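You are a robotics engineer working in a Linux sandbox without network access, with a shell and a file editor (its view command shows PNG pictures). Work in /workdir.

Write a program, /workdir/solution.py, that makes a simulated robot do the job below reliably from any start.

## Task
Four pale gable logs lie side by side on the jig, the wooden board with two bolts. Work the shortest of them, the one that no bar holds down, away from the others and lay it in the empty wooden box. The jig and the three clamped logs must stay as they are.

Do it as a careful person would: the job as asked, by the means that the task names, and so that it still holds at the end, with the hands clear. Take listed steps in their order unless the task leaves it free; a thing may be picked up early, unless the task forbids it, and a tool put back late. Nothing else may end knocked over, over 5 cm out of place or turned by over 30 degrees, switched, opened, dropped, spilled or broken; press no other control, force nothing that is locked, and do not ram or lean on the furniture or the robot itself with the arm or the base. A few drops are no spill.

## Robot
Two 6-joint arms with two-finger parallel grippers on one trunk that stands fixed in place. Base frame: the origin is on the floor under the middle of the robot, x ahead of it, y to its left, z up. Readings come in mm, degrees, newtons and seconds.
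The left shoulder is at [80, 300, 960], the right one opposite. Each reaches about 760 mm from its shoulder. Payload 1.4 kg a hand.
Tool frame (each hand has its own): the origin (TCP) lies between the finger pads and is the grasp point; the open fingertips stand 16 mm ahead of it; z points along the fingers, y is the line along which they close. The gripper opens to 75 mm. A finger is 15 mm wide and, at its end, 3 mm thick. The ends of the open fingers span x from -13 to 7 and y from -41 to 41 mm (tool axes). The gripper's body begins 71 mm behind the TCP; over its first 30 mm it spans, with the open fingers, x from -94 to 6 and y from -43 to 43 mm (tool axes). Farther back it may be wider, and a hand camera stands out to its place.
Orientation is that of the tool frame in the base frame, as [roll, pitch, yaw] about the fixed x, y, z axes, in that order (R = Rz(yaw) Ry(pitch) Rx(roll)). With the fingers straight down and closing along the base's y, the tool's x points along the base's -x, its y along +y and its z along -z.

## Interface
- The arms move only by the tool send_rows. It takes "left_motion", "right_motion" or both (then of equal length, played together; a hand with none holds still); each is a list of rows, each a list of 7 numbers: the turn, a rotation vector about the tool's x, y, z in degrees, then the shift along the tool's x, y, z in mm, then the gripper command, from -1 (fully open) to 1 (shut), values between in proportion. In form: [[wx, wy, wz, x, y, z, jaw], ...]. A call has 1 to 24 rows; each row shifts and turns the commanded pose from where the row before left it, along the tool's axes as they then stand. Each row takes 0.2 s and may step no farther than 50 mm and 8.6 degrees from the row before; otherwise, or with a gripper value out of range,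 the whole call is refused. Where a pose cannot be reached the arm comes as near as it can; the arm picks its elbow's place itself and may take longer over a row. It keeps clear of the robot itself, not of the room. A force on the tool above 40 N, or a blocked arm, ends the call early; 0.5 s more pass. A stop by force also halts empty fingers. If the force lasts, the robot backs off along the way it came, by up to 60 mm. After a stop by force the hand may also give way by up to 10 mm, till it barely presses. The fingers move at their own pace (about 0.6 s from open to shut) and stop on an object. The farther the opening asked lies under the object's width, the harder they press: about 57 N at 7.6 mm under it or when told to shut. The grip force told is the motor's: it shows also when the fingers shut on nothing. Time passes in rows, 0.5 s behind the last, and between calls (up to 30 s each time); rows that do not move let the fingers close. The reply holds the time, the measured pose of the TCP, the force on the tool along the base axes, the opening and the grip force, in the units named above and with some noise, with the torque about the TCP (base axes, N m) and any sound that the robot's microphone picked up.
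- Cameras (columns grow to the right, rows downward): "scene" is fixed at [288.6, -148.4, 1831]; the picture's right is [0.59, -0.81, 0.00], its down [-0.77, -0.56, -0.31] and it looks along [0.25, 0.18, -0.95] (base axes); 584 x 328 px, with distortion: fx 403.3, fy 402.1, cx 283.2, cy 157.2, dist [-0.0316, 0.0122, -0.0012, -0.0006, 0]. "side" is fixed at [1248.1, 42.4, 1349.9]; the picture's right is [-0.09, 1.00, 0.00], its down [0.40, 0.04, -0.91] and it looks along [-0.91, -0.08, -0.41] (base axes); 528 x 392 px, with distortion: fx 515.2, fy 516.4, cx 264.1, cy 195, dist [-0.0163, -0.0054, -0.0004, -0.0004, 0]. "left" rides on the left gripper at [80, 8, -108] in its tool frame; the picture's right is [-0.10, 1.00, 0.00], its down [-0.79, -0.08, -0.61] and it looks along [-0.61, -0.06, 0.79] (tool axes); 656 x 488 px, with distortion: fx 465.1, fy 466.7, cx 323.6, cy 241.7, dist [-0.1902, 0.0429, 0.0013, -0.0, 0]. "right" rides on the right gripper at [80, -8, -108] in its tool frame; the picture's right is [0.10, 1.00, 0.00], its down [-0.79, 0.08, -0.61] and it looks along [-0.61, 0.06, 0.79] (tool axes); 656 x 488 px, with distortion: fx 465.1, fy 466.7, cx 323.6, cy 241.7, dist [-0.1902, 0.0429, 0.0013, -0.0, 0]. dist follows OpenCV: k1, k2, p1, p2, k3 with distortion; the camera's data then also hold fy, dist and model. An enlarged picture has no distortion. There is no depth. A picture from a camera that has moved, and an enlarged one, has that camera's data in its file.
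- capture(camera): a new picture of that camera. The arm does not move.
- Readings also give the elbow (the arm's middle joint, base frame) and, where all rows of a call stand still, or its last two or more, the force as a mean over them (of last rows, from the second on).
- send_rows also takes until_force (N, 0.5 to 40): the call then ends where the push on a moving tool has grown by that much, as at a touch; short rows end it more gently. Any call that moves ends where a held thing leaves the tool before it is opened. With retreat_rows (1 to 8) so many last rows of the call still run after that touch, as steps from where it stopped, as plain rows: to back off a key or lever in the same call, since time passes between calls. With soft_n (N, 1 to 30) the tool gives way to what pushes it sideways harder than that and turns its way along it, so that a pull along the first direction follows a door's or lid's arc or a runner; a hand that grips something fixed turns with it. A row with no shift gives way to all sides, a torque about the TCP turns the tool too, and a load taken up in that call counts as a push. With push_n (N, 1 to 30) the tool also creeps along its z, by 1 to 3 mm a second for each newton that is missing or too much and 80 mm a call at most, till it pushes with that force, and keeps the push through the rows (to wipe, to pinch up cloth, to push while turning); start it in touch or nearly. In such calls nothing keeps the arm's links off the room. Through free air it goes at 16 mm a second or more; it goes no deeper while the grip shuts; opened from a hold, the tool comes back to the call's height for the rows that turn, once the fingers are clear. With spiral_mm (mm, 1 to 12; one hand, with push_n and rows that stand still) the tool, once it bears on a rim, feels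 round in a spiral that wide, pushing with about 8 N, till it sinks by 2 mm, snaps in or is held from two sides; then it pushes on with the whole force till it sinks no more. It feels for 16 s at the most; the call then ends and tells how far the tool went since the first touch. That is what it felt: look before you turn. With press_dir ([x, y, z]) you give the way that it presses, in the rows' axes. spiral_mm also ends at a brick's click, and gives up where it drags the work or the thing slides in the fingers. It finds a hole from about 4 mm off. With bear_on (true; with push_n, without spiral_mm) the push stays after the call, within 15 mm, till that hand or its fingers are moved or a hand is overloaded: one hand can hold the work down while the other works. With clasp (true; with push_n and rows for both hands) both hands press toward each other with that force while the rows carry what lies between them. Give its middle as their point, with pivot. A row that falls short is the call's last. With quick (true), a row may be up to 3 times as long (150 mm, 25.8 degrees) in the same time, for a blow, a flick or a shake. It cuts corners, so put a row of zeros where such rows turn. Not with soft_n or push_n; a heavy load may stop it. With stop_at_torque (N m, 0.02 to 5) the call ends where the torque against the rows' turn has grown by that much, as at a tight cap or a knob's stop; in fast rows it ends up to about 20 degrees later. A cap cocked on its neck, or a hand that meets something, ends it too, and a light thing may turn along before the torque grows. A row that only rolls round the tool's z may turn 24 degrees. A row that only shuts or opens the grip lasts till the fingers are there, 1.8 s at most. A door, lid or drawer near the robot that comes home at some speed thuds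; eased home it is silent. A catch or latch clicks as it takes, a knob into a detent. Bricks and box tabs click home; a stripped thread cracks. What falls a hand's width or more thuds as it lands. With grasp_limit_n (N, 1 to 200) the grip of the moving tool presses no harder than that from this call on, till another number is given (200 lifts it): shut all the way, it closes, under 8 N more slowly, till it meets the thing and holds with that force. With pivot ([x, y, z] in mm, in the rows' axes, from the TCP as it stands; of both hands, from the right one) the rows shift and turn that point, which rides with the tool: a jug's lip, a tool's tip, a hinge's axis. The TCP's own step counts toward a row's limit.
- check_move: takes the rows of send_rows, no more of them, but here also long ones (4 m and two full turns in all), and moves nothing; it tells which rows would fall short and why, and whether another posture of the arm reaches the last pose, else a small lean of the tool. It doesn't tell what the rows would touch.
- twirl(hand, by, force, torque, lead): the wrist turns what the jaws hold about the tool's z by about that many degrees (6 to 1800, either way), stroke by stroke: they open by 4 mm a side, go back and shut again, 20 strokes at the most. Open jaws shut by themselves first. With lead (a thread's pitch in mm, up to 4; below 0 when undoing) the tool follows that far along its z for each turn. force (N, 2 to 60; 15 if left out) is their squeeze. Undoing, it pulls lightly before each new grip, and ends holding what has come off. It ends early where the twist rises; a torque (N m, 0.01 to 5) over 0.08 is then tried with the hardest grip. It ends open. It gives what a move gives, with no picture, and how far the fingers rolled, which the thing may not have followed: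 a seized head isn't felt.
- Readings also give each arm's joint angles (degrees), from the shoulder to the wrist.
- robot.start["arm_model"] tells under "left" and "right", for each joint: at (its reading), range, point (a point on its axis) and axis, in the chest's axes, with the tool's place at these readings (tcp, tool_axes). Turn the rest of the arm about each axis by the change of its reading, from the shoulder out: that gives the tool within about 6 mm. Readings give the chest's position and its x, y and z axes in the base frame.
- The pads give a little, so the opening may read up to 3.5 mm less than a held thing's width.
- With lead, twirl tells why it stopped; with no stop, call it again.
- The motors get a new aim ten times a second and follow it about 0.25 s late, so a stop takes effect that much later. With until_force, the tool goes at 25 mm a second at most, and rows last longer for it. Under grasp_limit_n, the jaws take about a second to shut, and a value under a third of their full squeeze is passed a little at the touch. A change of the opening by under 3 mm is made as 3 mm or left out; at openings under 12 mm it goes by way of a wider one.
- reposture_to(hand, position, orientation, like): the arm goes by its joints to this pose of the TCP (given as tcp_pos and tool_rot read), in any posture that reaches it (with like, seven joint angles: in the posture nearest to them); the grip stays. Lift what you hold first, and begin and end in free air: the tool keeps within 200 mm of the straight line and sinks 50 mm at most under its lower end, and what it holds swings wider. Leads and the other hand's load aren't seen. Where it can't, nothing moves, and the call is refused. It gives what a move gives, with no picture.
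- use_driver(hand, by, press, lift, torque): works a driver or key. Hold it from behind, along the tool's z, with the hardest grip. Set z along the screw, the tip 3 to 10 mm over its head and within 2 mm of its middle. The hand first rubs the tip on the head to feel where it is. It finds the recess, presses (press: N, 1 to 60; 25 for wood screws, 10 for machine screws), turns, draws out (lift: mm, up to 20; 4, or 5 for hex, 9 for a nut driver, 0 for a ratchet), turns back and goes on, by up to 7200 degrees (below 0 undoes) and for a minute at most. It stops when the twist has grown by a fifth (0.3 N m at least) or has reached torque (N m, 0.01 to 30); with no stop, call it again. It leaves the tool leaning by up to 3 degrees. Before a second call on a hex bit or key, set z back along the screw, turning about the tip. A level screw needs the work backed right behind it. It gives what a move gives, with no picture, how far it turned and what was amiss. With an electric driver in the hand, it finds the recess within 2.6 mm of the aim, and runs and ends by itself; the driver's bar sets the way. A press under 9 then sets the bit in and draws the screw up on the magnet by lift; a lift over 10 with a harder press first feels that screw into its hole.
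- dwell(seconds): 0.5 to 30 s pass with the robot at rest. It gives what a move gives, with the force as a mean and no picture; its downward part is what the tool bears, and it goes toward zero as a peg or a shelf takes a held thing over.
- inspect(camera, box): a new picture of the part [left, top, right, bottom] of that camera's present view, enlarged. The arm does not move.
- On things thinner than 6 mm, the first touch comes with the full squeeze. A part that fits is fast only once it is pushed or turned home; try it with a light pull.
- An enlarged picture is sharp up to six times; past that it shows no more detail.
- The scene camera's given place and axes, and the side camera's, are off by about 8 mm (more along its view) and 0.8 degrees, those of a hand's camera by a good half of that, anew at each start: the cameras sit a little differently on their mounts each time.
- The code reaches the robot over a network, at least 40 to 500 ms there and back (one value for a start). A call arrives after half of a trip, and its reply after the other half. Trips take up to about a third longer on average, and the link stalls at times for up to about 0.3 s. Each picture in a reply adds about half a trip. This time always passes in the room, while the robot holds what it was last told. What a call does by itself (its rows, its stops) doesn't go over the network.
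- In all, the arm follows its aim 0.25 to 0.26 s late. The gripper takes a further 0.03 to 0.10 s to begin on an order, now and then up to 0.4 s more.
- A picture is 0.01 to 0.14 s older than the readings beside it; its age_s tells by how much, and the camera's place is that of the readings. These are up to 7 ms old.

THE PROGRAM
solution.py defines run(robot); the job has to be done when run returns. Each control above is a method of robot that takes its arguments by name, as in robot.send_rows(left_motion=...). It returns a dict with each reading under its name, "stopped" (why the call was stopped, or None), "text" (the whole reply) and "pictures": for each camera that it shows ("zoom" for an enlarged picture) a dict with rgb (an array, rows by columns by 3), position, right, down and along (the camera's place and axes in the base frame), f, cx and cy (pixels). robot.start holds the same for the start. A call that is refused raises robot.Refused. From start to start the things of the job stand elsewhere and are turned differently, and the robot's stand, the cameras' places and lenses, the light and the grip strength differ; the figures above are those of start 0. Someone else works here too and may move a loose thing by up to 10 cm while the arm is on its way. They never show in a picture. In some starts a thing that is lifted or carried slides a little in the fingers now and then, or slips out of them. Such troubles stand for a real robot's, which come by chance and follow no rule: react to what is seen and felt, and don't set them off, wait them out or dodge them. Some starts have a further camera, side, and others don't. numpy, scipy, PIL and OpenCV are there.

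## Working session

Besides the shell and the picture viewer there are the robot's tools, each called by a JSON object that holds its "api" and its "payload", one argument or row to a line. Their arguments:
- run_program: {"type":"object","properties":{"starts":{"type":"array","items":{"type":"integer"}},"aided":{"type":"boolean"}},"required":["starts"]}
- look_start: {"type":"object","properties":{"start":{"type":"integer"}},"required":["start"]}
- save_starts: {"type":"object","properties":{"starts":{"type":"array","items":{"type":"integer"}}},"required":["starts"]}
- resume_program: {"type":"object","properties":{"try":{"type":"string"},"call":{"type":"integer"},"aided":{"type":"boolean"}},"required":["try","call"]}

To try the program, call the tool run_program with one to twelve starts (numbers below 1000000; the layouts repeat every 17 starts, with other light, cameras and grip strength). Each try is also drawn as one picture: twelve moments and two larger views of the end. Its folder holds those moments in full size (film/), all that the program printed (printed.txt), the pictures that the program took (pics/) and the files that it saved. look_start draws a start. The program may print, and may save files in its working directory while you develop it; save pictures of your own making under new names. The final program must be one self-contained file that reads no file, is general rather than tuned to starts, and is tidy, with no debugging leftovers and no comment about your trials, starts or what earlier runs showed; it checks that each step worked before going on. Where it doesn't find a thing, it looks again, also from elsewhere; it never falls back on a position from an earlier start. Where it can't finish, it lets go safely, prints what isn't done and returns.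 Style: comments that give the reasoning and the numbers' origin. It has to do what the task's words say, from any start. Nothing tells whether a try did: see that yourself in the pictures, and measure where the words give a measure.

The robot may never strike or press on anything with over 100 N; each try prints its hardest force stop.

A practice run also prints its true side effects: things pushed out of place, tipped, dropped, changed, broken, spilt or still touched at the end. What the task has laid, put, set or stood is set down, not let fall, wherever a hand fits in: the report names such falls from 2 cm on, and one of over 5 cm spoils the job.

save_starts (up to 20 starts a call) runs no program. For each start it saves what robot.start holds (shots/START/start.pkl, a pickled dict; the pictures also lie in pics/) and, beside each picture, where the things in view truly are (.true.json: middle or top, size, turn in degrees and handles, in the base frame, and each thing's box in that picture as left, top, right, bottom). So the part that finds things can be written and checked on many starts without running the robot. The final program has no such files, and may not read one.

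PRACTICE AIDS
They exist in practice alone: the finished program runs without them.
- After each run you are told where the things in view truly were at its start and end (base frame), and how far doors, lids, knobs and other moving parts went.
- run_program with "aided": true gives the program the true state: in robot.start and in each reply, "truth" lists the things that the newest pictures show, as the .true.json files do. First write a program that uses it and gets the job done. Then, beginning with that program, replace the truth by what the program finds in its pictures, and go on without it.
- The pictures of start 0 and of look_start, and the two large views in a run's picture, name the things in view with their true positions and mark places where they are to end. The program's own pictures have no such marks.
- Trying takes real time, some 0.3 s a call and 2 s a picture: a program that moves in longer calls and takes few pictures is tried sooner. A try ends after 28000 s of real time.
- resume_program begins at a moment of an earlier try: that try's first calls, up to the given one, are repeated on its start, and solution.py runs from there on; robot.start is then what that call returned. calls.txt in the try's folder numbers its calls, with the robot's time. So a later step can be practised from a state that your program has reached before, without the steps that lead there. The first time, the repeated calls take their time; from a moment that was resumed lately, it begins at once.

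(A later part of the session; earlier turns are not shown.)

```bash
cd /workdir && ls && wc -l src/*.py && cat src/10_head.py src/20_things.py src/30_vision.py
```

```text
dev
pics
runs
shots
solution.py
src
start0
   77 src/10_head.py
  108 src/20_things.py
  232 src/30_vision.py
   51 src/35_hand.py
  161 src/40_arm.py
  176 src/50_bench.py
  192 src/60_eyes.py
  234 src/70_job.py
 1231 total
import itertools

import cv2
import numpy as np
from scipy.ndimage import map_coordinates
from scipy.spatial.transform import Rotation

UP = np.array([0.0, 0.0, 1.0])
RNG = np.random.default_rng(0)


# --------------------------------------------------------------------------- poses
# A pose is a 4 x 4 matrix; most helpers also take stacks of them.

def turn(rotvec):
    v = np.asarray(rotvec, float)
    return Rotation.from_rotvec(v.reshape(-1, 3)).as_matrix().reshape(v.shape[:-1] + (3, 3))


def rotvec_of(R):
    return Rotation.from_matrix(R.reshape(-1, 3, 3)).as_rotvec().reshape(R.shape[:-1])


def pose(p=(0, 0, 0), R=np.eye(3)):
    p = np.asarray(p, float)
    T = np.zeros(np.broadcast_shapes(p.shape[:-1], R.shape[:-2]) + (4, 4))
    T[..., :3, :3], T[..., :3, 3], T[..., 3, 3] = R, p, 1
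    return T


def about(axis, degrees):
    """Turn about axis 0, 1 or 2."""
    return turn(np.radians(degrees)[..., None] * np.eye(3)[axis])


def flat(p, yaw):
    return pose(p, about(2, yaw))


def inv(T):
    return np.linalg.inv(T)


def apply(T, points):
    """Points (n, 3) under a pose, or under each pose of a stack."""
    return np.asarray(points) @ np.swapaxes(T[..., :3, :3], -1, -2) + T[..., None, :3, 3]


def shifted(T, d):
    return pose(d) @ T


def yaw_of(T):
    return np.degrees(np.arctan2(T[..., 1, 0], T[..., 0, 0]))


def distance(A, B):
    return np.linalg.norm(A[..., :3, 3] - B[..., :3, 3], axis=-1)


def between(A, B, step, degrees):
    """Poses on the straight way from A (left out) to B, at most a step and so many degrees apart."""
    w = rotvec_of(B[:3, :3] @ A[:3, :3].T)
    count = int(max(distance(A, B) / step, np.degrees(np.linalg.norm(w)) / degrees)) + 1
    part = np.arange(1, count + 1)[:, None] / count
    return pose(A[:3, 3] + part * (B - A)[:3, 3], turn(part * w) @ A[:3, :3])


def pointing(heading, lean):
    """Tool axes with the fingers down, leaning toward the heading and closing across it."""
    return about(2, heading) @ about(1, 180 - np.asarray(lean))


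def grid(*axes):
    return np.stack([a.ravel() for a in np.meshgrid(*axes, indexing="ij")], -1)


# --------------------------------------------------------------------------- the things
CORNERS = grid([-1, 1], [-1, 1], [-1, 1])
EDGES = np.array([(a, b) for a, b in itertools.combinations(CORNERS, 2) if np.sum(a != b) == 1])


def along_edges(edges, step):
    """Points a step apart on the edges, and the direction of the edge at each."""
    at, along = [], []
    for a, b in edges:
        length = np.linalg.norm(b - a)
        steps = np.arange(1.0, length - 0.9, step)
        at.append(a + steps[:, None] * (b - a) / length)
        along.append(np.tile((b - a) / length, (len(steps), 1)))
    return np.concatenate(at), np.concatenate(along)


class Shape:
    """A thing made of blocks (pose, size). Its edges are those of the blocks in outline.
    It differs from its surroundings in being brighter, and by its tint warmer or paler."""

    def __init__(self, blocks, outline=None, tint=1.5):
        self.tint = tint
        self.into = inv(np.array([T for T, _ in blocks]))
        self.half = np.array([size for _, size in blocks], float)[:, None] / 2
        self.size = blocks[0][1]
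        upper = EDGES[(EDGES[..., 2] > 0).all(1)]
        self.edges = np.concatenate([apply(T, (EDGES if size[2] else upper) * size / 2)
                                     for T, size in outline or blocks])
        # The upper edges show from any camera above, so one set of them serves a whole search.
        self.upper = np.concatenate([apply(T, upper * size / 2) for T, size in outline or blocks])
        at, along = along_edges(self.upper, 1)
        shows = np.nonzero(~self.hides(np.eye(4), 1000 * UP, at))[0]
        chosen = shows[np.linspace(0, len(shows) - 1, 48).astype(int)]
        self.top = at[chosen], along[chosen]
        # Points well inside the first block, and points just beside it, for comparing colours.
        T, size = (outline or blocks)[0]
        self.inside = apply(T, grid([-0.3, 0, 0.3], [-0.22, 0.22], [0.5]) * size)
        self.beside = apply(T, np.delete(grid([-1, 0, 1], [-1, 0, 1], [0]), 4, 0) * (size / 2 + 14))

    def gap(self, T, points, sideways=False):
        """Distance of the points from the thing standing at T; negative inside it.
        Sideways, a block whose top lies lower than the point does not count."""
        least = np.inf
        for into, half in zip(self.into @ inv(T), self.half):
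            local = into[:3, :3] @ points.reshape(-1, 3).T + into[:3, 3:]
            d = np.abs(local) - half.T
            d = np.sqrt((np.maximum(d, 0) ** 2).sum(0)) + np.minimum(d.max(0), 0)
            least = np.minimum(least, np.where(sideways & (local[2] > half[0, 2]), np.inf, d))
        return least.reshape(points.shape[:-1])

    def cast(self, T, starts, ends, shrink=0.0):
        """At what part of its length each ray first meets the thing (slab test on each block)."""
        into = self.into @ inv(T)
        start = apply(into, starts)
        ray = apply(into, ends) - start + 1e-9
        a, b = (shrink - self.half - start) / ray, (self.half - shrink - start) / ray
        enter, leave = np.minimum(a, b).max(-1), np.maximum(a, b).min(-1)
        return np.where((enter < leave) & (leave > 0), enter, np.inf).min(0)

    def hides(self, T, eye, points):
        """Which points lie behind the thing. Shrunk a little, a block leaves its own edges in sight."""
        return self.cast(T, [eye], points, 0.3) < 1


class Group:
    """Several things as one, in the axes of a pose T, with the members of a Shape that fit() needs."""

    def __init__(self, things, T):
        self.things = [(shape, inv(T) @ where) for shape, where in things]
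        self.edges = np.concatenate([apply(where, shape.edges) for shape, where in self.things])

    def hides(self, T, eye, points):
        return np.any([shape.hides(T @ where, eye, points) for shape, where in self.things], axis=0)


def block(x, y, z, yaw, *size):
    return flat([x, y, z], yaw), np.array(size, float)


# The sizes below (mm) are those of the parts themselves, measured by fitting blocks to enlarged
# pictures of them. Where the parts stand is found anew each time.
BENCH_Z = 870.0

# The loose log, along its x: on its broad side, and on its narrow side as a fall may leave it.
LOGS = [Shape([block(0, 0, 0, 0, 106.7, *section)], tint=-1.0) for section in ((18.8, 14), (14, 18.8))]

# The jig, from the middle of the board's top; x runs across the board, away from the loose log.
JIG_PARTS = [
    block(-65.7, -49.2, 7, -59.8, 177, 19.3, 14),   # the three clamped logs
    block(-48.8, -39.4, 7, -59.8, 248, 19.4, 14),
    block(-32.0, -29.4, 7, -59.8, 318, 19.5, 14),
    block(-7.7, -32.7, 20.2, -32.7, 171, 27, 12.2),  # hold-down bar
    block(49.5, -69.4, 7, -120.3, 70, 24, 14),       # heel blocks
    block(-3.6, -159.2, 7, -60, 36, 21, 14),
]
JIG_BOLTS = [block(-5, -35, 38, 0, 20, 26, 32), block(-16.7, -134, 27, 0, 6, 6, 54)]
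# Of the board only the upper edges show clearly, so its outline has no thickness.
JIG = Shape([block(0.7, 0, -4.5, -0.3, 185, 356, 9)] + JIG_PARTS + JIG_BOLTS,
            [block(0.7, 0, 0, -0.3, 185, 356, 0)] + JIG_PARTS)
JIG_REST = pose([0, 0, 16.4], about(1, -4.5))  # a runner under its far half tilts the board
LOG_IN_ROW = flat([-82.2, -58.8, 7], -59.8)    # the shortest log, flush beside the clamped ones

# The box, from the middle of its underside: walls of 7, a floor of 5.
BOX_INSIDE = np.array([225.5, 126.0])
BOX = Shape([block(0, 0, 2.5, 0, 240, 140, 5)]
            + [block(s * 116.4, 0, 30, 0, 7.2, 140, 60) for s in (-1, 1)]
            + [block(0, s * 66.5, 30, 0, 240, 7, 60) for s in (-1, 1)],
            [block(0, 0, 30, 0, 240, 140, 60), block(0, 0, 32.5, 0, *BOX_INSIDE, 55)])
# --------------------------------------------------------------------------- seeing
BINS = 12  # edge directions, 15 degrees apart


def edge_kernel(angle):
    """Answers 1 to a unit step whose normal has this angle; long, so that grain averages out."""
    y, x = np.mgrid[-9:10, -9:10].astype(np.float32)
    across, along = x * np.cos(angle) + y * np.sin(angle), y * np.cos(angle) - x * np.sin(angle)
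    k = across * np.exp(-across ** 2 / 2 - along ** 2 / (2 * 3.2 ** 2))
    return (2 * k / np.abs(k).sum()).astype(np.float32)


KERNELS = [edge_kernel(np.pi * b / BINS) for b in range(BINS)]


class Photo:
    """A picture without distortion, its camera, and the straight edges found in it."""

    def __init__(self, picture):
        rgb = picture["rgb"]
        self.size = np.array(rgb.shape[1::-1])
        self.f, self.centre = picture["f"], np.array([picture["cx"], picture["cy"]])
        axes = np.array([picture[k] for k in ("right", "down", "along")]).T
        self.camera = pose(picture["position"], Rotation.from_matrix(axes).as_matrix())
        self.blind = np.ones(rgb.shape[:2], bool)
        self.blind[3:-3, 3:-3] = False
        if picture.get("dist") is not None:
            def matrix(fy):
                return np.array([[self.f, 0, self.centre[0]], [0, fy, self.centre[1]], [0, 0, 1]])
            maps = cv2.initUndistortRectifyMap(matrix(picture.get("fy", self.f)), np.array(picture["dist"]),
                                               None, matrix(self.f), tuple(self.size), cv2.CV_32FC1)
            rgb = cv2.remap(rgb, *maps, cv2.INTER_CUBIC, borderMode=cv2.BORDER_REPLICATE)
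        self.rgb = rgb
        # Logarithms make an edge as strong in a shadow as in the light; the 20 tames dark grain.
        lifted = rgb.astype(np.float32) + 20
        self.light = np.log(lifted.mean(2))
        self.warmth = np.log(lifted[..., 0] / lifted[..., 2])
        self.smooth = [cv2.GaussianBlur(image, (0, 0), 1) for image in (self.light, self.warmth)]
        self.find_edges()

    def find_edges(self):
        answers = np.array([np.hypot(cv2.filter2D(self.light, -1, k), cv2.filter2D(self.warmth, -1, k))
                            for k in KERNELS])
        best, strength = answers.argmax(0), answers.max(0)
        # Texture answers to every direction, a straight edge to one only.
        texture = cv2.GaussianBlur(np.sort(answers, 0)[2], (0, 0), 6)
        trust = strength ** 2 / (strength ** 2 + (4 * texture) ** 2 + 0.02 ** 2)
        trust = 2 * trust - 1
        y, x = np.nonzero(trust > 0.25)
        b = best[y, x]
        before, here, after = (answers[(b + d) % BINS, y, x] for d in (-1, 0, 1))
        angle = (b + (after - before) / (4 * here - 2 * before - 2 * after + 1e-9)) * np.pi / BINS
        at, normal = np.c_[x, y], np.c_[np.cos(angle), np.sin(angle)]
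        before, after = (self.read(strength, at + d * normal) for d in (-1, 1))
        crest = (here >= before) & (here > after)
        offset = (after - before) / (4 * here - 2 * before - 2 * after + 1e-9)
        # A first point that counts for nothing stands in where a picture has no edge of some direction.
        self.edge_at = np.r_[[[-99, -99]], (at + offset[:, None] * normal)[crest]].astype(np.float32)
        self.edge_angle, self.edge_trust = np.r_[0, angle[crest]], np.r_[0, trust[y, x][crest]]
        self.index_edges(self.edge_trust > 0)

    def index_edges(self, use):
        """For each direction and pixel, note the nearest edge point of about that direction."""
        w, h = self.size
        self.nearest = np.zeros((BINS, h, w), np.int32)
        x, y = np.clip(np.rint(self.edge_at), 0, self.size - 1).astype(int).T
        for b in range(BINS):
            off = (self.edge_angle * BINS / np.pi - b + BINS / 2) % BINS - BINS / 2
            ids = np.nonzero(use & (np.abs(off) < 1.0))[0]
            empty = np.ones((h, w), np.uint8)
            empty[y[ids], x[ids]] = 0
            _, labels = cv2.distanceTransformWithLabels(empty, cv2.DIST_L2, 5, labelType=cv2.DIST_LABEL_PIXEL)
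            table = np.zeros(labels.max() + 1, np.int32)
            table[labels[y[ids], x[ids]]] = ids
            self.nearest[b] = table[labels]

    def disregard(self, things):
        """Drops the edges that these things account for, so that they can't pass for another's."""
        cover = np.zeros(self.blind.shape, np.uint8)
        for shape, T in things:
            at, _ = self.samples(shape, T, [t for t in things if t[0] is not shape], 10000, 1.0)
            cover[self.cells(self.project(apply(T, at)))] = 1
        cover = cv2.dilate(cover, cv2.getStructuringElement(cv2.MORPH_ELLIPSE, (5, 5))) > 0
        self.index_edges(~cover[self.cells(self.edge_at)] & (self.edge_trust > 0))
        self.blind |= cover

    @staticmethod
    def read(image, at):
        return map_coordinates(image, [at[..., 1], at[..., 0]], order=1, mode="nearest")

    def pixels(self, local):
        return self.centre.astype(local.dtype) + self.f * local[..., :2] / np.maximum(local[..., 2:], 5)

    def project(self, points):
        return self.pixels(apply(inv(self.camera), points))

    def cells(self, at):
        x = np.clip(at[..., 0] + 0.5, 0, self.size[0] - 1).astype(np.int32)
        y = np.clip(at[..., 1] + 0.5, 0, self.size[1] - 1).astype(np.int32)
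        return y, x

    def sees(self, points):
        return ~self.blind[self.cells(self.project(points))]

    def samples(self, shape, T, others=(), count=240, apart=3.0):
        """Points on the thing's edges in sight, evenly spread in the picture, and their directions."""
        at, along = along_edges(shape.edges, 0.5)
        world = apply(T, at)
        seen = self.sees(world) & (apply(inv(self.camera), world)[:, 2] > 20)
        for other, where in [(shape, T), *others]:
            seen &= ~other.hides(where, self.camera[:3, 3], world)
        at, along = at[seen], along[seen]
        if not len(at):
            return at, along
        run = np.cumsum(np.linalg.norm(self.project(apply(T, at + 0.5 * along)) - self.project(world[seen]), axis=1))
        chosen = np.searchsorted(run, np.arange(0, run[-1], max(run[-1] / count, apart)))
        return at[chosen], along[chosen]

    def match(self, samples, poses):
        """For each pose and sample: its place in the camera's frame, the normal of its edge in
        the picture, the way to the nearest like edge, that edge's trust, and whether it shows."""
        M = (inv(self.camera) @ poses).astype(np.float32)
        at, along = (s.astype(np.float32) for s in samples)
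        local = apply(M, at)
        here = self.pixels(local)
        ahead = self.pixels(apply(M, at + along)) - here
        angle = np.arctan2(ahead[..., 0], -ahead[..., 1])
        y, x = self.cells(here)
        ids = self.nearest[np.rint(angle * (BINS / np.pi)).astype(np.int32) % BINS, y, x]
        return local, angle, self.edge_at[ids] - here, self.edge_trust[ids], ~self.blind[y, x]

    def rate(self, samples, poses, tolerance):
        """The share of the samples that lie on an edge, for each pose. Samples that leave the
        view count a third, about what chance gives."""
        shares = []
        for i in range(0, len(poses), 4000):
            _, _, miss, trust, shows = self.match(samples, poses[i:i + 4000])
            near = trust / (1 + ((miss[..., 0] ** 2 + miss[..., 1] ** 2) / tolerance ** 2) ** 2)
            shares.append(np.where(shows, near, 0.3).mean(1))
        return np.concatenate(shares)

    def tone(self, points, tint):
        cells = self.cells(self.project(points))
        return self.smooth[0][cells] + tint * self.smooth[1][cells]

    def contrast(self, shape, poses, allowance=0.0):
        """By how much the thing's middle outshines what lies around it, each less its allowance."""
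        inside, beside = (self.tone(apply(poses, points), shape.tint) for points in (shape.inside, shape.beside))
        return np.sort(inside)[..., 1] - (beside - allowance).mean(-1)


def doubt(centre, *sources):
    """Covariance of a small turn about centre and a shift. Each source is a point, the standard
    deviations of turns about it (degrees) and those of shifts (mm), along the base axes."""
    total = 1e-10 * np.eye(6)
    for point, turns, shifts in sources:
        carry = np.eye(6)
        carry[3:, :3] = np.cross(np.eye(3), centre - point).T
        total += carry @ np.diag(np.r_[np.radians(turns) * np.ones(3), shifts * np.ones(3)] ** 2) @ carry.T
    return total


def nudged(T, twists):
    return pose(T[:3, 3] + twists[..., 3:], turn(twists[..., :3]) @ T[:3, :3])


def pull(photo, samples, T, twists, weight, tolerances):
    """Gauss-Newton steps that draw each guess (a twist of T) onto the nearest edges."""
    for tolerance in tolerances:
        poses = nudged(T, twists)
        local, angle, miss, trust, shows = photo.match(samples, poses)
        nx, ny = np.cos(angle), np.sin(angle)
        depth = np.maximum(local[..., 2], 5)
        slope = np.stack([nx, ny, -(nx * local[..., 0] + ny * local[..., 1]) / depth], -1)
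        slope = (slope * (photo.f / depth)[..., None]) @ photo.camera[:3, :3].T
        J = np.concatenate([np.cross(apply(poses, samples[0]) - poses[:, None, :3, 3], slope), slope], -1)
        w = shows * trust / (1 + (miss ** 2).sum(-1) / tolerance ** 2) ** 2 / (tolerance + 1.5) ** 2
        Jw = np.swapaxes(J * w[..., None], 1, 2)
        error = nx * miss[..., 0] + ny * miss[..., 1]
        twists = twists + np.linalg.solve(Jw @ J + weight, Jw @ error[..., None] - (twists @ weight)[..., None])[..., 0]
    return twists


def fit(photo, shape, T, sources, others=(), tries=20000):
    """The pose near T at which the thing's edges lie best on the picture's, and the share that do."""
    spread = doubt(T[:3, 3], *sources)
    weight = np.linalg.inv(spread)
    few = photo.samples(shape, T, others, 90)
    if len(few[0]) < 12:
        return T, 0.0

    def best(samples, twists, tolerance, count):
        # A guess one standard deviation off must be 0.4 % better to win.
        merit = photo.rate(samples, nudged(T, twists), tolerance) - 0.004 * ((twists @ weight) * twists).sum(1)
        return twists[np.argsort(-merit)[:count]]

    twists = RNG.standard_normal((tries, 6)) @ np.linalg.cholesky(spread).T
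    twists[0] = 0
    twists = best(few, twists, 8, 10 + tries // 80)
    twists = best(few, pull(photo, few, T, twists, weight, (12, 10, 8, 6, 5, 4, 3, 3, 2)), 2, 24)
    many = photo.samples(shape, nudged(T, twists[0]), others)
    if len(many[0]) < 12:
        return T, 0.0
    twists = best(many, pull(photo, many, T, twists, weight, (4, 3, 2, 2, 1.5, 1.5)), 1.5, 1)
    found = nudged(T, twists)
    return found[0], photo.rate(many, found, 2)[0]


def search(photo, shape, poses, tolerance, count):
    """The likeliest few of many poses, each drawn onto the edges within its plane; best first."""
    def merit(T, tolerance):
        return photo.rate(shape.top, T, tolerance) + 0.3 * np.tanh(np.maximum(photo.contrast(shape, T), 0))

    poses = poses[photo.sees(poses[:, :3, 3])]
    if not len(poses):
        return []
    merits, found = merit(poses, tolerance), []
    for _ in range(4 * count):
        T = poses[merits.argmax()]
        merits[(distance(poses, T) < 20) & (poses[:, :3, 0] @ T[:3, 0] > 0.95)] = -1
        weight = np.linalg.inv(doubt(T[:3, 3], (T[:3, 3], [0.5, 0.5, 4], [8, 8, 6])))
        twist = pull(photo, shape.top, T, np.zeros((1, 6)), weight, tolerance * np.array([1, 1, 0.6, 0.6, 0.4]))
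        found.append(nudged(T, twist[0]))
    found = np.array(found)
    found = found[np.argsort(-merit(found, 0.5 * tolerance))]
    return [T for i, T in enumerate(found) if not any(alike(T, other) for other in found[:i])][:count]


def alike(A, B):
    return distance(A, B) < 8 and A[:3, 0] @ B[:3, 0] > 0.99
```

```bash
cd /workdir && cat src/35_hand.py src/40_arm.py
```

```text
# --------------------------------------------------------------------------- the hand's shape
# Outline of one finger as the hand's camera sees it (tool axes, y from the finger's inner face):
# down the far edge of the pad, round the tip and up the outer edge. Measured from pictures.
FINGER_OUTLINE = np.array([[-44.1, 1.5, -30.0], [-7.7, -0.4, 12.2], [4.9, 0.0, 15.3],
                           [7.2, 1.8, 12.2], [7.7, 6.4, -14.8], [8.0, 19.0, -45.7]])
TIP = np.array([4.5, 0.0, 15.5])  # the corner that is lowest when the hand leans outward


def both_fingers(points, width):
    return [(points + [0, width / 2, 0]) * [1, side, 1] for side in (-1, 1)]


class OpenFingers:
    """The open fingers' outline, with the members of a Shape that fit() needs."""

    def __init__(self, width):
        self.edges = np.array([pair for line in both_fingers(FINGER_OUTLINE, width)
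                               for pair in zip(line, line[1:])])

    def hides(self, T, eye, points):
        return np.zeros(len(points), bool)


def mask_fingers(photo, tool, width):
    """Marks what the fingers and the gripper's body cover as blind."""
    end = np.r_[FINGER_OUTLINE[1:5], [[-28, 0, -12], [8, 0, -15]]]
    root = np.r_[end[-3:], [[8, 25, -56], [8, 25, -66], [8, 0, -66], [-70, 0, -56], [-70, 25, -56]]]
    body = grid([10, -70], [-80, 80], [-60, -75])
    cover = np.zeros(photo.blind.shape, np.uint8)
    for part in [*both_fingers(end, width), *both_fingers(root, width), body]:
        cv2.fillConvexPoly(cover, cv2.convexHull(np.int32(photo.project(apply(tool, part)))), 1)
    photo.blind |= cv2.dilate(cover, np.ones((7, 7), np.uint8)) > 0


def fingertips(width):
    """The ends of the fingers, 4 mm up from the tips, where they pass beside a log."""
    return np.concatenate(both_fingers(grid([-8, 6], [0, 4.5], [11.0]), width))


def hand_points(width):
    """Points on the rest of the hand (tool axes): the fingers, which widen toward their roots,
    the body as the data sheet gives it, and the camera, a 24 mm cube on a stalk."""
    finger = [[x, y, z] for z, y, far in ((-8, 6, -25), (-22, 10, -37), (-34, 14, -48), (-46, 19, -60), (-58, 28, -70))
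              for x in (far, 8)]
    middle = [[8, 0, z] for z in (-22, -34, -46)]
    body = grid([-98, -45, 10], [-45, -22, 0, 22, 45], [-60, -80, -100])
    camera = grid([74, 98], [-20, 0, 20], [-126, -102])
    stalk = np.linspace([10, 0, -118], [62, 0, -112], 4)
    return np.concatenate([*both_fingers(np.array(finger), width), middle, body, camera, stalk])


# --------------------------------------------------------------------------- an arm
class Setback(Exception):
    """A step did not go as it should; the job takes stock and plans anew."""


# Measured by stepping the joints to and fro: friction holds each until its aim is this many
# degrees away (the shoulder more as the arm reaches out), which makes up to 9 mm at the tool.
SLACK = np.array([0.22, 0.3, 0.3, 0.35, 0.33, 0.28])
SHOULDER_SLACK = np.array([0, 0.55, 0, 0, 0, 0])
ELBOW_LEAST = 33.0  # the elbow is straight at a reading of 14; near there small steps go astray
FULL_OPENING = 75.0


class Arm:
    """Moves one arm between poses in the room, and knows how far its readings are off."""

    def __init__(self, robot, side):
        self.robot, self.side = robot, side
        model = robot.start["arm_model"][side]
        chest = pose(robot.start["chest position"], np.array(robot.start["chest axes"]).T)
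        ranges = np.array(model["range"], float)
        self.real = ranges[:, 1] > ranges[:, 0]  # the list holds a joint that this arm lacks
        self.low, self.high = (ranges[self.real] + [3, -3]).T
        self.low[2] = ELBOW_LEAST
        self.at = np.array(model["at"])[self.real]
        axes = np.array(model["axis"])[self.real] @ chest[:3, :3].T
        self.axes = axes / np.linalg.norm(axes, axis=1, keepdims=True)
        self.points = apply(chest, np.array(model["point"])[self.real])
        self.tool_at = chest @ pose(model["tcp"], Rotation.from_matrix(np.array(model["tool_axes"]).T).as_matrix())
        self.error = np.eye(4)  # true minus read position, and the turn from read to true axes
        self.jaw = -1.0
        self.given_mount = self.true_mount = None
        self.note(robot.start)
        self.aim, self.aim_joints = self.reading, self.joints  # what the arm was last told
        self.aim_known = True

    def note(self, reply):
        self.joints = np.array(reply[self.side + "_joint angles"])[self.real]
        axes = Rotation.from_euler("xyz", reply[self.side + "_tool_rot"], degrees=True).as_matrix()
        self.reading = pose(reply[self.side + "_tcp_pos"], axes)
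        self.width = reply[self.side + "_width"]

    @property
    def tool(self):
        """Where the tool is in the room, as well as that is known."""
        return pose(self.reading[:3, 3] + self.error[:3, 3], self.error[:3, :3] @ self.reading[:3, :3])

    @tool.setter
    def tool(self, T):
        self.error = pose(T[:3, 3] - self.reading[:3, 3], T[:3, :3] @ self.reading[:3, :3].T)

    def as_read(self, T):
        return pose(T[..., :3, 3] - self.error[:3, 3], self.error[:3, :3].T @ T[..., :3, :3])

    def forward(self, joints):
        """The tool's pose at these joint angles, and its Jacobian (turn above shift, per radian)."""
        T, axes, points = pose(np.zeros(joints.shape[:-1] + (3,))), [], []
        for axis, point, angle in zip(self.axes, self.points, np.radians(joints - self.at).T):
            axes.append(T[..., :3, :3] @ axis)
            points.append(T[..., :3, :3] @ point + T[..., :3, 3])
            R = turn(angle[..., None] * axis)
            T = T @ pose(point - R @ point, R)
        T = T @ self.tool_at
        return T, np.stack([np.concatenate([a, np.cross(a, T[..., :3, 3] - p)], -1) for a, p in zip(axes, points)], -1)

    def solve(self, T, joints):
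        """Joint angles within the limits that come nearest to T, and by how much they miss it
        (mm plus degrees). Where it is out of reach, the axes give way rather than the position."""
        weights = np.array([25, 25, 25, 1, 1, 1.0])
        for _ in range(9):
            now, J = self.forward(joints)
            miss = np.concatenate([rotvec_of(T[..., :3, :3] @ np.swapaxes(now[..., :3, :3], -1, -2)),
                                   T[..., :3, 3] - now[..., :3, 3]], -1)
            J = np.swapaxes(J, -1, -2) * weights
            urge = (J @ (weights * miss)[..., None])[..., 0]
            for _ in range(2):  # a joint that is driven against its limit drops out
                step = np.linalg.solve(J @ np.swapaxes(J, -1, -2) + 10 * np.eye(6), urge[..., None])[..., 0]
                free = ~(((joints <= self.low) & (step < 0)) | ((joints >= self.high) & (step > 0)))
                J, urge = J * free[..., None], urge * free
            step /= np.maximum(np.abs(step).max(-1, keepdims=True) / 0.6, 1)
            joints = np.clip(joints + np.degrees(step), self.low, self.high)
        return joints, np.linalg.norm(miss[..., 3:], axis=-1) + np.degrees(np.linalg.norm(miss[..., :3], axis=-1))

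    def strain(self, poses):
        """By how many degrees the tool's axes would have to give way 15 mm beyond and above each pose."""
        poses = shifted(poses, self.error[:3, 3] * [-1, -1, 0])
        out = (poses[:, :3, 3] - self.points[0]) * [1, 1, 0]
        beyond = shifted(poses, 15 * (out / np.linalg.norm(out, axis=1, keepdims=True) + UP))
        return self.solve(beyond, np.tile(self.at, (len(poses), 1)))[1]

    def send(self, aims, **options):
        """Sends the poses as rows, each a step from the one before."""
        steps = inv([self.aim, *aims[:-1]]) @ aims
        rows = [[*map(float, np.degrees(rotvec_of(S[:3, :3]))), *map(float, S[:3, 3]), self.jaw] for S in steps]
        for i in range(0, len(rows), 24):
            reply = self.robot.send_rows(**{self.side + "_motion": rows[i:i + 24]}, **options)
            self.note(reply)
            if reply["stopped"]:
                self.aim, self.aim_joints, self.aim_known = self.reading, self.joints, False
                raise Setback(f"the {self.side} arm was stopped: {reply['stopped']}")
        self.aim = aims[-1]

    def renew_aim(self):
        """Rows are relative, and a stop leaves the arm's aim known to some millimetres only.
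        Sending it to the very pose it has makes the aim exact again. For free air."""
        aim, angles = self.reading, np.zeros(len(self.real))
        angles[self.real] = self.joints
        self.note(self.robot.reposture_to(
            hand=self.side, position=aim[:3, 3].tolist(), like=angles.tolist(),
            orientation=Rotation.from_matrix(aim[:3, :3]).as_euler("xyz", degrees=True).tolist()))
        self.aim, self.aim_joints, self.aim_known = aim, angles[self.real], True

    def move(self, *targets, step=30.0):
        """Straight from target to target, a step per row (0.2 s), each joint's aim leading by its slack."""
        joints, here, aims = self.joints, self.reading, [self.aim]
        lead = np.clip(self.aim_joints - joints, -2 * SLACK - SHOULDER_SLACK, 2 * SLACK + SHOULDER_SLACK)
        for target in map(self.as_read, targets):
            for T in between(here, target, step, 5.0):
                before, joints = joints, self.solve(T, joints)[0]
                way = np.sign(joints - before) * (np.abs(joints - before) > 0.08)
                slack = SLACK + SHOULDER_SLACK * abs(np.sin(np.radians(joints[1])))
                lead = np.where((way != 0) & (way * lead < slack), way * slack, lead)
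                aim_joints = np.clip(joints + lead, self.low - 2, self.high + 2)
                aims.extend(between(aims[-1], self.forward(aim_joints)[0], 48.0, 8.0))  # a row's limits
            here = target
        self.send(np.array(aims[1:]))
        self.aim_joints = aim_joints

    def settle(self, target, across, height, step=10.0):
        """Moves until the readings agree with the target within so many mm across and in height."""
        for tries_left in range(5, -1, -1):
            miss = (self.tool - target)[:3, 3]
            if np.hypot(*miss[:2]) < across and abs(miss[2]) < height or not tries_left:
                return miss
            self.move(target, step=step)

    def open_to(self, width, force=200.0):
        """Sets the opening (0 shuts); the row lasts until the fingers are there. The arm first
        stops pressing, or it would spring onto the bench when the fingers let go."""
        joints = self.joints
        self.send(between(self.aim, self.reading, 8.0, 2.0))
        self.aim_joints, self.jaw = joints, float(1 - 2 * width / FULL_OPENING)
        self.send(np.array([self.aim] * 2), grasp_limit_n=force)

    def calibrate(self):
        """The camera sits some millimetres off its given place. The open fingers show how far."""
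        photo = Photo(self.robot.capture(camera=self.side)["pictures"][self.side])
        photo.camera = self.given_mount = self.true_mount = inv(self.reading) @ photo.camera
        F, share = fit(photo, OpenFingers(self.width), np.eye(4), [(photo.camera[:3, 3], 0.45, 5.0)], tries=4000)
        if share > 0.4:
            self.true_mount = inv(F) @ self.given_mount
        return share > 0.4

    def photo(self):
        photo = Photo(self.robot.capture(camera=self.side)["pictures"][self.side])
        self.reading = photo.camera @ inv(self.given_mount)
        photo.camera = self.tool @ self.true_mount
        mask_fingers(photo, self.tool, self.width)
        return photo
```

```bash
cd /workdir && cat src/50_bench.py src/60_eyes.py
```

```text
# --------------------------------------------------------------------------- planning
# Choices are rated by their margins. A margin of 10 is about what the hand may be off after a
# close look; 20 is ample.
OPENING = 34.0  # leaves 7.5 mm on each side of the log
# The wrist can't point straight down this far out, so the hand leans along the log. Beyond
# 38 degrees its camera would come too near the bench.
LEANS = np.array([12, 19, 25, 30, 34, 38.0])
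# The log weighs some 15 g, so it can be held off its middle where there is no other room. But it
# swings if it slips from such a grip, toward the bench's edge if held by its near end. So these
# grips (mm from the middle) must gain that much margin.
GRIPS_AT = np.array([-2, -22, 20, -36.0])
GRIP_COSTS = np.repeat([0, 9, 5, 15], len(LEANS))
ENDS = flat([0, 0, 0], np.array([0, 180]))  # either end of the log may be the far one
WAY_IN = np.array([0, 15, 30, 50, 70.0])  # distances from the log at which the hand's approach is checked
# The first stroke brings the log's near end 40 mm past its neighbour's, which juts out by 35.
# The shorter ones serve where there is less room.
STROKES = (85.0, 50.0, 25.0)


def soft_min(*margins):
    """The least of the margins, smoothed so that widening any tight one pays."""
    return -4 * np.log(sum(np.exp(-np.clip(m, -60, 36) / 4) for m in margins))


def hand_at(tips, heading=0.0):
    """For each lean, the tool's pose that has the fingertips at this point."""
    axes = pointing(np.asarray(heading)[..., None], LEANS)
    return pose(np.asarray(tips)[..., None, :] - axes @ TIP, axes)


def backed(T, mm):
    """The tool drawn back along its fingers; what they aim at stays in the camera's view."""
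    return T @ pose(np.multiply.outer(mm, -UP))


def level_poses(xs, ys, yaws, z=0.0):
    x, y, yaw = grid(xs, ys, yaws).T
    return flat(np.c_[x, y, np.full(len(x), z)], yaw)


def ring(radius):
    return radius * about(2, np.arange(0, 360, 30))[:, :, 0]


class Bench:
    """Where the things stand, and what room that leaves for the hands."""

    def __init__(self):
        self.jig = self.box = self.log = None
        self.log_shape = LOGS[0]
        self.front = None  # a pose on the bench's front edge, with x running onto the bench
        self.overview = None

    def things(self, but=None):
        return [(shape, T) for shape, T in ((JIG, self.jig), (BOX, self.box)) if T is not None and shape is not but]

    def gap(self, points, sideways=False):
        return np.minimum.reduce([shape.gap(T, points, sideways) for shape, T in self.things()])

    def ground(self, points):
        """The height of whatever is uppermost at each point's x and y."""
        foot = points.reshape(-1, 3) * [1, 1, 0] + BENCH_Z * UP
        part = np.minimum.reduce([shape.cast(T, foot + 100 * UP, foot) for shape, T in self.things()])
        return (BENCH_Z + 100 * (1 - np.minimum(part, 1))).reshape(points.shape[:-1])

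    def resting(self, shape, T):
        """How the log comes to rest at T's place and yaw: with its middle as low as it can be."""
        length, width, height = shape.size
        level = flat(T[:3, 3] * [1, 1, 0], yaw_of(T))
        under = grid(np.arange(-54, 54.1, 1.5), [-0.3 * width, 0.3 * width], [0])
        pitch, roll = np.radians(grid(np.arange(-50, 50.1, 0.5), np.arange(-9, 9.1, 1.5))).T[..., None]
        beneath = np.abs(under[:, 0] - height / 2 * np.sin(pitch)) < length / 2 * np.cos(pitch) - 1
        rise = under[:, 0] * np.tan(pitch) + under[:, 1] * np.tan(roll) - height / 2 / np.cos(pitch)
        middles = np.where(beneath, self.ground(apply(level, under)) - rise, 0).max(1)
        best = np.argmin(middles + 0.5 * (np.abs(pitch) + np.abs(roll))[:, 0])
        return level @ pose(middles[best] * UP, turn([0, -pitch[best, 0], 0]) @ turn([roll[best, 0], 0, 0]))

    def log_points(self, height=0.0):
        """The log's outline, at a height above its middle."""
        return grid(np.linspace(-0.5, 0.5, 9), [-0.5, 0.5], [0]) * self.log_shape.size + height * UP

    def log_gap(self, logs):
        return self.gap(apply(logs, self.log_points()), sideways=True).min(-1)

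    def front_margin(self, logs):
        """The log lies safely with its middle 20 mm in from the edge, even if one end juts out a little."""
        inward = apply(inv(self.front) @ logs, self.log_points())[..., 0]
        return np.minimum(inward.mean(-1) - 20, inward.min(-1) + 25)

    def log_in_box(self):
        local = apply(inv(self.box) @ self.log, self.log_points())
        return (np.abs(local[:, :2]) < BOX_INSIDE / 2 + 3).all() and local[:, 2].max() < 30

    def things_near(self, log):
        """The things with their distances from the log at this pose, nearest first."""
        points = apply(log, self.log_points())
        return sorted(((shape.gap(T, points).min(), shape, T) for shape, T in self.things()), key=lambda t: t[0])

    def grips(self, logs=np.eye(4)):
        """The tool's poses for gripping the log at these poses, the tips 1.5 mm above its underside.
        The lean counts from the vertical however the log is tilted."""
        tips = apply(logs, grid(GRIPS_AT, [0], [1.5 - self.log_shape.size[2] / 2]))
        return hand_at(tips, yaw_of(logs)[..., None]).reshape(logs.shape[:-2] + (-1, 4, 4))

    def ease(self, arm, tools, width=OPENING):
        """The margin that the hand has at each pose: to the things, the bench and the end of its reach."""
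        margins = 26 - 2.5 * arm.strain(tools.reshape(-1, 4, 4)).reshape(tools.shape[:-2])
        near = margins > -5
        tips = self.gap(apply(tools[near], fingertips(width)), sideways=True).min(-1)
        points = apply(tools[near], hand_points(width))
        # A turn of the hand that the camera misses counts for more the farther out a point is.
        doubts = 0.45 + np.linalg.norm(hand_points(width), axis=1) / 250
        rest = (np.minimum(self.gap(points), points[..., 2] - BENCH_Z) / doubts).min(-1)
        margins[near] = soft_min(margins[near], 2.2 * tips, rest)
        return margins

    def places_in_box(self):
        z = 5 + self.log_shape.size[2] / 2
        logs = self.box @ level_poses(np.arange(-84, 85, 12), np.arange(-36, 37, 9), np.arange(0, 360, 10), z)
        logs = logs[(np.abs(apply(inv(self.box) @ logs, self.log_points())[..., :2]) < BOX_INSIDE / 2 - 4).all((1, 2))]
        return logs, self.log_gap(logs)

    def places_on_bench(self):
        """Places where one hand could leave the log for the other: midway between the shoulders,
        clear of the things and the front edge, and where the overview shows bare bench."""
        z = BENCH_Z + self.log_shape.size[2] / 2
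        logs = level_poses(np.arange(420, 660, 12), np.arange(-200, 201, 16), np.arange(-96, 97, 12), z)
        points = apply(logs, self.log_points())
        margin = np.minimum(self.log_gap(logs), self.front_margin(logs))
        free = (margin > 4) & (self.ground(points).max(-1) < BENCH_Z + 1)
        looks = self.overview.tone(points[free], BOX.tint)
        # Wood lying there differs from the bench by 1 or more on this scale, shadows by a third.
        return logs[free], np.minimum(margin[free], 45 * (1.2 - np.ptp(looks, axis=-1)))

    def options(self, arm, grips, places):
        """The margin of laying the log at each place (rows) from each grip (columns)."""
        logs, margins = places
        return soft_min(self.ease(arm, logs[:, None] @ grips), margins[:, None])

    def picks(self, arm, logs, way_in=WAY_IN):
        """The margins for gripping the log at these poses, the way in included: [pose, end, grip]."""
        tools = self.grips(logs[:, None] @ ENDS)
        return self.ease(arm, backed(tools[..., None, :, :], way_in)).min(-1)

    def destinations(self, arm, other, grips, detour):
        """For each grip, the best place to lay the log, and its rating: in the box, or on the
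        bench if the other arm, taking over from there, does better by more than the detour costs."""
        in_box = self.places_in_box()
        logs, rating = in_box[0], self.options(arm, grips, in_box)
        if rating.max() < 14:
            on_bench = self.places_on_bench()
            onward = soft_min(self.picks(other, on_bench[0], WAY_IN[:1]), self.options(other, self.grips(), in_box).max(0))
            laying = self.options(arm, grips, on_bench)
            relay = np.minimum(laying, (onward - GRIP_COSTS).max((1, 2))[:, None])
            relay += 0.1 * laying.clip(0, 20) - 2  # among equals, the easiest
            logs, rating = np.concatenate([logs, on_bench[0]]), np.concatenate([rating, relay - detour])
        return logs[rating.argmax(0)], rating.max(0)

    def plan_push(self, arms):
        """The arm, the log's pose with the end to push as the far one, the tool's pose in its axes,
        and the stroke. The shut fingertips start behind that end, 3.5 mm above what the log lies on.
        Leaning over the log, the fingers meet it 7 mm before their tips would; 7 more keep them clear."""
        length, _, height = self.log_shape.size
        starts = hand_at([length / 2 + 14, 0, 3.5 - height / 2])
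        for stroke in STROKES if abs(self.log[2, 0]) < 0.25 else ():  # a leaning log can't be drawn along
            ways = (self.log @ ENDS)[:, None] @ pose(np.outer(np.linspace(0, stroke, 9), [-1, 0, 0]))
            ahead = self.gap(apply(ways, [[-length / 2, 0, height / 2 - 4]]), sideways=True).min((1, 2))
            room = np.minimum(3 * ahead, self.front_margin(ways[:, -1]) - 15)  # it may veer toward the edge
            tools = np.concatenate([ways[:, :, None] @ starts, ways[:, :1, None] @ backed(starts, WAY_IN[:, None])], 1)
            margins = np.array([soft_min(self.ease(arm, tools, 0).min(1), room[:, None]) for arm in arms])
            if margins.max() > 0:
                arm, end, lean = np.unravel_index(margins.argmax(), margins.shape)
                return arms[arm], ways[end, 0], starts[lean], stroke
        raise Setback("no hand can get at the log")


# --------------------------------------------------------------------------- finding the things
WORK_X, WORK_Y = (400, 850), (-520, 520)  # the part of the bench that is searched: what the arms reach
PARKS = {side: pose([310, sign * 370, 990], pointing(sign * 10, 10)) for side, sign in (("left", 1), ("right", -1))}


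def travel(bench, arm, goal, load=()):
    """Up, across and down to the goal, no higher than it takes to clear the things. An empty hand
    may be 20 mm off. One with a load has had a close look and is at most 10 off; it stays low,
    so that a log that slips doesn't fall far."""
    points = np.concatenate([hand_points(arm.width), fingertips(arm.width), np.reshape(load, (-1, 3))])
    lowest, clearance = max(arm.tool[2, 3], goal[2, 3]), 17 if len(load) else 32
    for height in np.arange(lowest, max(lowest + 1, BENCH_Z + 140), 4):
        A, B = (shifted(T, (height - T[2, 3]) * UP) for T in (arm.tool, goal))
        if len(bench.things()) == 2 and bench.gap(apply(between(A, B, 10, 5), points)).min() > clearance:
            break
    arm.move(A, B, goal)
    if not arm.aim_known:
        arm.renew_aim()


class Eyes:
    """Finds the things with the fixed cameras, and with the hands' where those fail."""

    def __init__(self, robot, arms, bench):
        self.robot, self.arms, self.bench = robot, arms, bench
        self.fixed = {name: Photo(robot.start["pictures"][name])
                      for name in ("scene", "side") if name in robot.start["pictures"]}
        self.shares = {}  # how well each thing fitted when it was found

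    def zoom(self, name, points, border):
        """An enlarged picture of the points and a border (mm) around them, or None if out of view."""
        whole = self.fixed[name]
        at = whole.project(np.concatenate([points + d for d in ring(border)]))
        low, high = np.clip([at.min(0), at.max(0)], 0, whole.size).astype(int)
        if (high - low).min() < 12:
            return None
        return Photo(self.robot.inspect(camera=name, box=[*map(int, low), *map(int, high)])["pictures"]["zoom"])

    def fixed_views(self):
        """A whole picture from each fixed camera, with its name."""
        for name in self.fixed:
            yield Photo(self.robot.capture(camera=name)["pictures"][name]), name

    def hand_views(self, target):
        """If the hands are free, the nearer one looks from 140 mm above the bench at the target,
        and then left, right and ahead."""
        for spot in np.array([target, [600, 200, 0], [600, -200, 0], [560, 0, 0]]):
            arm = min(self.arms, key=lambda arm: np.linalg.norm(arm.points[0] - spot))
            if any(distance(each.tool, PARKS[each.side]) > 30 for each in self.arms):
                return
            out = (spot - arm.points[0]) * [1, 1, 0]
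            reach = np.linalg.norm(out)
            place = arm.points[0] * [1, 1, 0] + out / reach * np.clip(reach - 110, 300, 480) + (BENCH_Z + 140) * UP
            travel(self.bench, arm, pose(place, pointing(np.degrees(np.arctan2(out[1], out[0])), 5)))
            photo = arm.photo()
            travel(self.bench, arm, PARKS[arm.side])
            yield photo, None

    def anchor(self, photo, name, shape, T):
        """Corrects the picture's camera by a thing whose place is known."""
        # The data sheet's errors of the fixed cameras, and those of the arms' readings.
        spread = (0.8, 8) if name else (3, 12)
        seen, share = fit(photo, shape, T, [(photo.camera[:3, 3], *spread)], self.bench.things(but=shape), 6000)
        if share > 0.5 and len(photo.samples(shape, seen)[0]) > 100:
            photo.camera = T @ inv(seen) @ photo.camera
            return True
        return False

    def check(self, photo, name, shape, rest, guess):
        """Fits the jig or the box near a guess: its share of edges, and its pose on the bench."""
        if name:
            photo = self.zoom(name, apply(guess, shape.top[0]), 25)
        if photo is None:
            return 0.0, guess
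        tilt = 0.8 if name else 3
        T, share = fit(photo, shape, guess, [(guess[:3, 3], [tilt, tilt, 2], 9)], self.bench.things(but=shape), 8000)
        T = T @ inv(rest)
        return share, flat([*T[:2, 3], BENCH_Z], yaw_of(T)) @ rest

    def find(self, shape, rest, last, called):
        """True fits put 0.6 to 0.85 of the edges on the picture's, chance ones under 0.45."""
        best = (0.0, None) if last is None else self.check(None, "scene", shape, rest, last)
        if best[0] > 0.92 * self.shares.get(shape, 1):
            return best[1]
        poses = level_poses(np.arange(*WORK_X, 11), np.arange(*WORK_Y, 11), np.arange(0, 360, 6), BENCH_Z) @ rest
        target = np.array([600, 0, 0]) if last is None else last[:3, 3]
        for photo, name in itertools.chain(self.fixed_views(), self.hand_views(target)):
            for guess in search(photo, shape, poses, 4 if name else 12, 6):
                best = max(best, self.check(photo, name, shape, rest, guess), key=lambda found: found[0])
                if best[0] > 0.65:
                    break
            if best[0] > 0.5:
                self.shares[shape] = best[0]
                return best[1]
        raise Setback(f"the {called} was not found")

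    def find_box(self):
        self.bench.box = self.find(BOX, np.eye(4), self.bench.box, "box")

    def find_front(self):
        """The bench's front edge: of the long lines before the jig the last, since those of
        drawers and floor lie farther out."""
        bench = self.bench
        bench.overview = Photo(self.robot.capture(camera="scene")["pictures"]["scene"])
        nearest, y = apply(bench.jig, JIG.top[0])[:, 0].min(), bench.jig[1, 3] - 100
        lines = level_poses(np.arange(nearest - 180, nearest - 30, 1.0), [y], np.arange(-12, 12, 0.3), BENCH_Z)
        line = along_edges(np.array([[[0, -200, 0], [0, 200, 0]]]), 6)
        middle = np.array([nearest - 90, y, BENCH_Z])
        zooms = ((self.zoom(name, line[0] + middle, 60), name) for name in self.fixed)
        for photo, name in itertools.chain(zooms, self.hand_views(middle)):
            if photo and (name or self.anchor(photo, None, JIG, bench.jig)):
                clear = lines[photo.rate(line, lines, 2 if name else 4) > 0.5]
                if len(clear):
                    bench.front = clear[clear[:, 0, 3].argmax()]
                    return
        raise Setback("the bench's front edge was not found")

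    def log_in(self, photo, name, near, radius):
        """The best fit of the log within a radius of a pose: its score, shape and pose."""
        bench = self.bench
        any(self.anchor(photo, name, shape, T) for _, shape, T in bench.things_near(near))
        photo.disregard(bench.things())
        # The long edges fix a guess well across the log, but hardly along it.
        slides = pose(grid(np.arange(-18, 19, 1.5), np.arange(-3, 3.1, 1.5), [0]))
        fits = []
        for shape, guess in itertools.product(LOGS, [*self.log_guesses(photo, near, radius, 5), near]):
            poses = bench.resting(shape, guess) @ slides
            T = bench.resting(shape, poses[log_scores(photo, bench, shape, poses).argmax()])
            T, _ = fit(photo, shape, T, [(T[:3, 3], [1, 1, 1.5], [1.5, 1.5, 0.5])], bench.things(), 300)
            fits.append((log_scores(photo, bench, shape, T[None])[0], shape, T))
        # Only a fall leaves the log on its narrow side, so that has to fit clearly better.
        return max(fits, key=lambda found: found[0] * (1 if found[1] is LOGS[0] else 0.87))

    def log_guesses(self, photo, near, radius, count):
        spots = grid(np.arange(*WORK_X, 4.0), np.arange(*WORK_Y, 4.0), [BENCH_Z])
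        spots = spots[photo.sees(spots) & (np.linalg.norm((spots - near[:3, 3])[:, :2], axis=1) < radius)]
        spots[:, 2] = self.bench.ground(spots) + 7
        poses = flat(spots[:, None], np.arange(0, 180, 6)).reshape(-1, 4, 4)
        tolerance = max(2.0, 3.2 * photo.f / distance(photo.camera, near))  # 3.2 mm: half a step and half a turn
        return search(photo, LOGS[0], poses, tolerance, count)

    def find_log(self):
        """Looks where the log should be, and then wherever a camera shows something like it. The log
        scores 0.6 to 0.9 and a rim or a clamped log up to 0.63, so a middling score needs a longer search."""
        bench = self.bench
        near = bench.jig @ LOG_IN_ROW if bench.log is None else bench.log

        def fixed_looks():
            yield self.zoom("scene", near[None, :3, 3], 130), "scene", near, 70
            for photo, name in self.fixed_views():
                yield self.zoom(name, near[None, :3, 3], 170), name, near, 170
                photo.disregard(bench.things())
                for guess in self.log_guesses(photo, near, 400, 4):
                    yield self.zoom(name, guess[None, :3, 3], 130), name, guess, 30

        best = 0.0, None, None
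        for looks in (fixed_looks(), ((*view, near, 400) for view in self.hand_views(near[:3, 3]))):
            for photo, *where in looks:
                best = max(best, self.log_in(photo, *where), key=lambda found: found[0]) if photo else best
                if best[0] > 0.68:
                    break
            if best[0] > 0.56:
                bench.log_shape, bench.log = best[1], bench.resting(*best[1:])
                return
        raise Setback("the log was not found")

    def survey(self):
        bench = self.bench
        bench.jig = self.find(JIG, JIG_REST, bench.jig, "jig")
        self.find_box()
        if bench.front is None:
            self.find_front()
        self.find_log()


def log_scores(photo, bench, shape, poses):
    """How well the log's top shows at each of some poses close together. Other things have long
    parallel edges too, so the short ends weigh nearly as much as the sides, and enough of both
    must be in sight. And the log is paler than anything but the jig, which is of the same wood."""
    T = poses[len(poses) // 2]
    at, along = along_edges(shape.upper, 1.5)
    _, _, miss, trust, shows = photo.match((at, along), poses)
    for other, where in bench.things():
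        shows = shows & ~other.hides(where, photo.camera[:3, 3], apply(T, at))
    tolerance = max(1.5, photo.f / distance(photo.camera, T))  # the edges are rounded by about 1 mm
    weight = np.where(np.abs(along[:, 0]) > 0.5, 1.0, 3.5) * shows
    found = trust / (1 + (np.linalg.norm(miss, axis=-1) / tolerance) ** 4)
    outline = (weight * found).sum(-1) / np.maximum(weight.sum(-1), 0.8 * len(at))
    on_jig = JIG.gap(bench.jig, apply(T, shape.beside)) < 20
    return outline * np.clip(4 * photo.contrast(shape, poses, 0.8 * on_jig), 0, 1)
```

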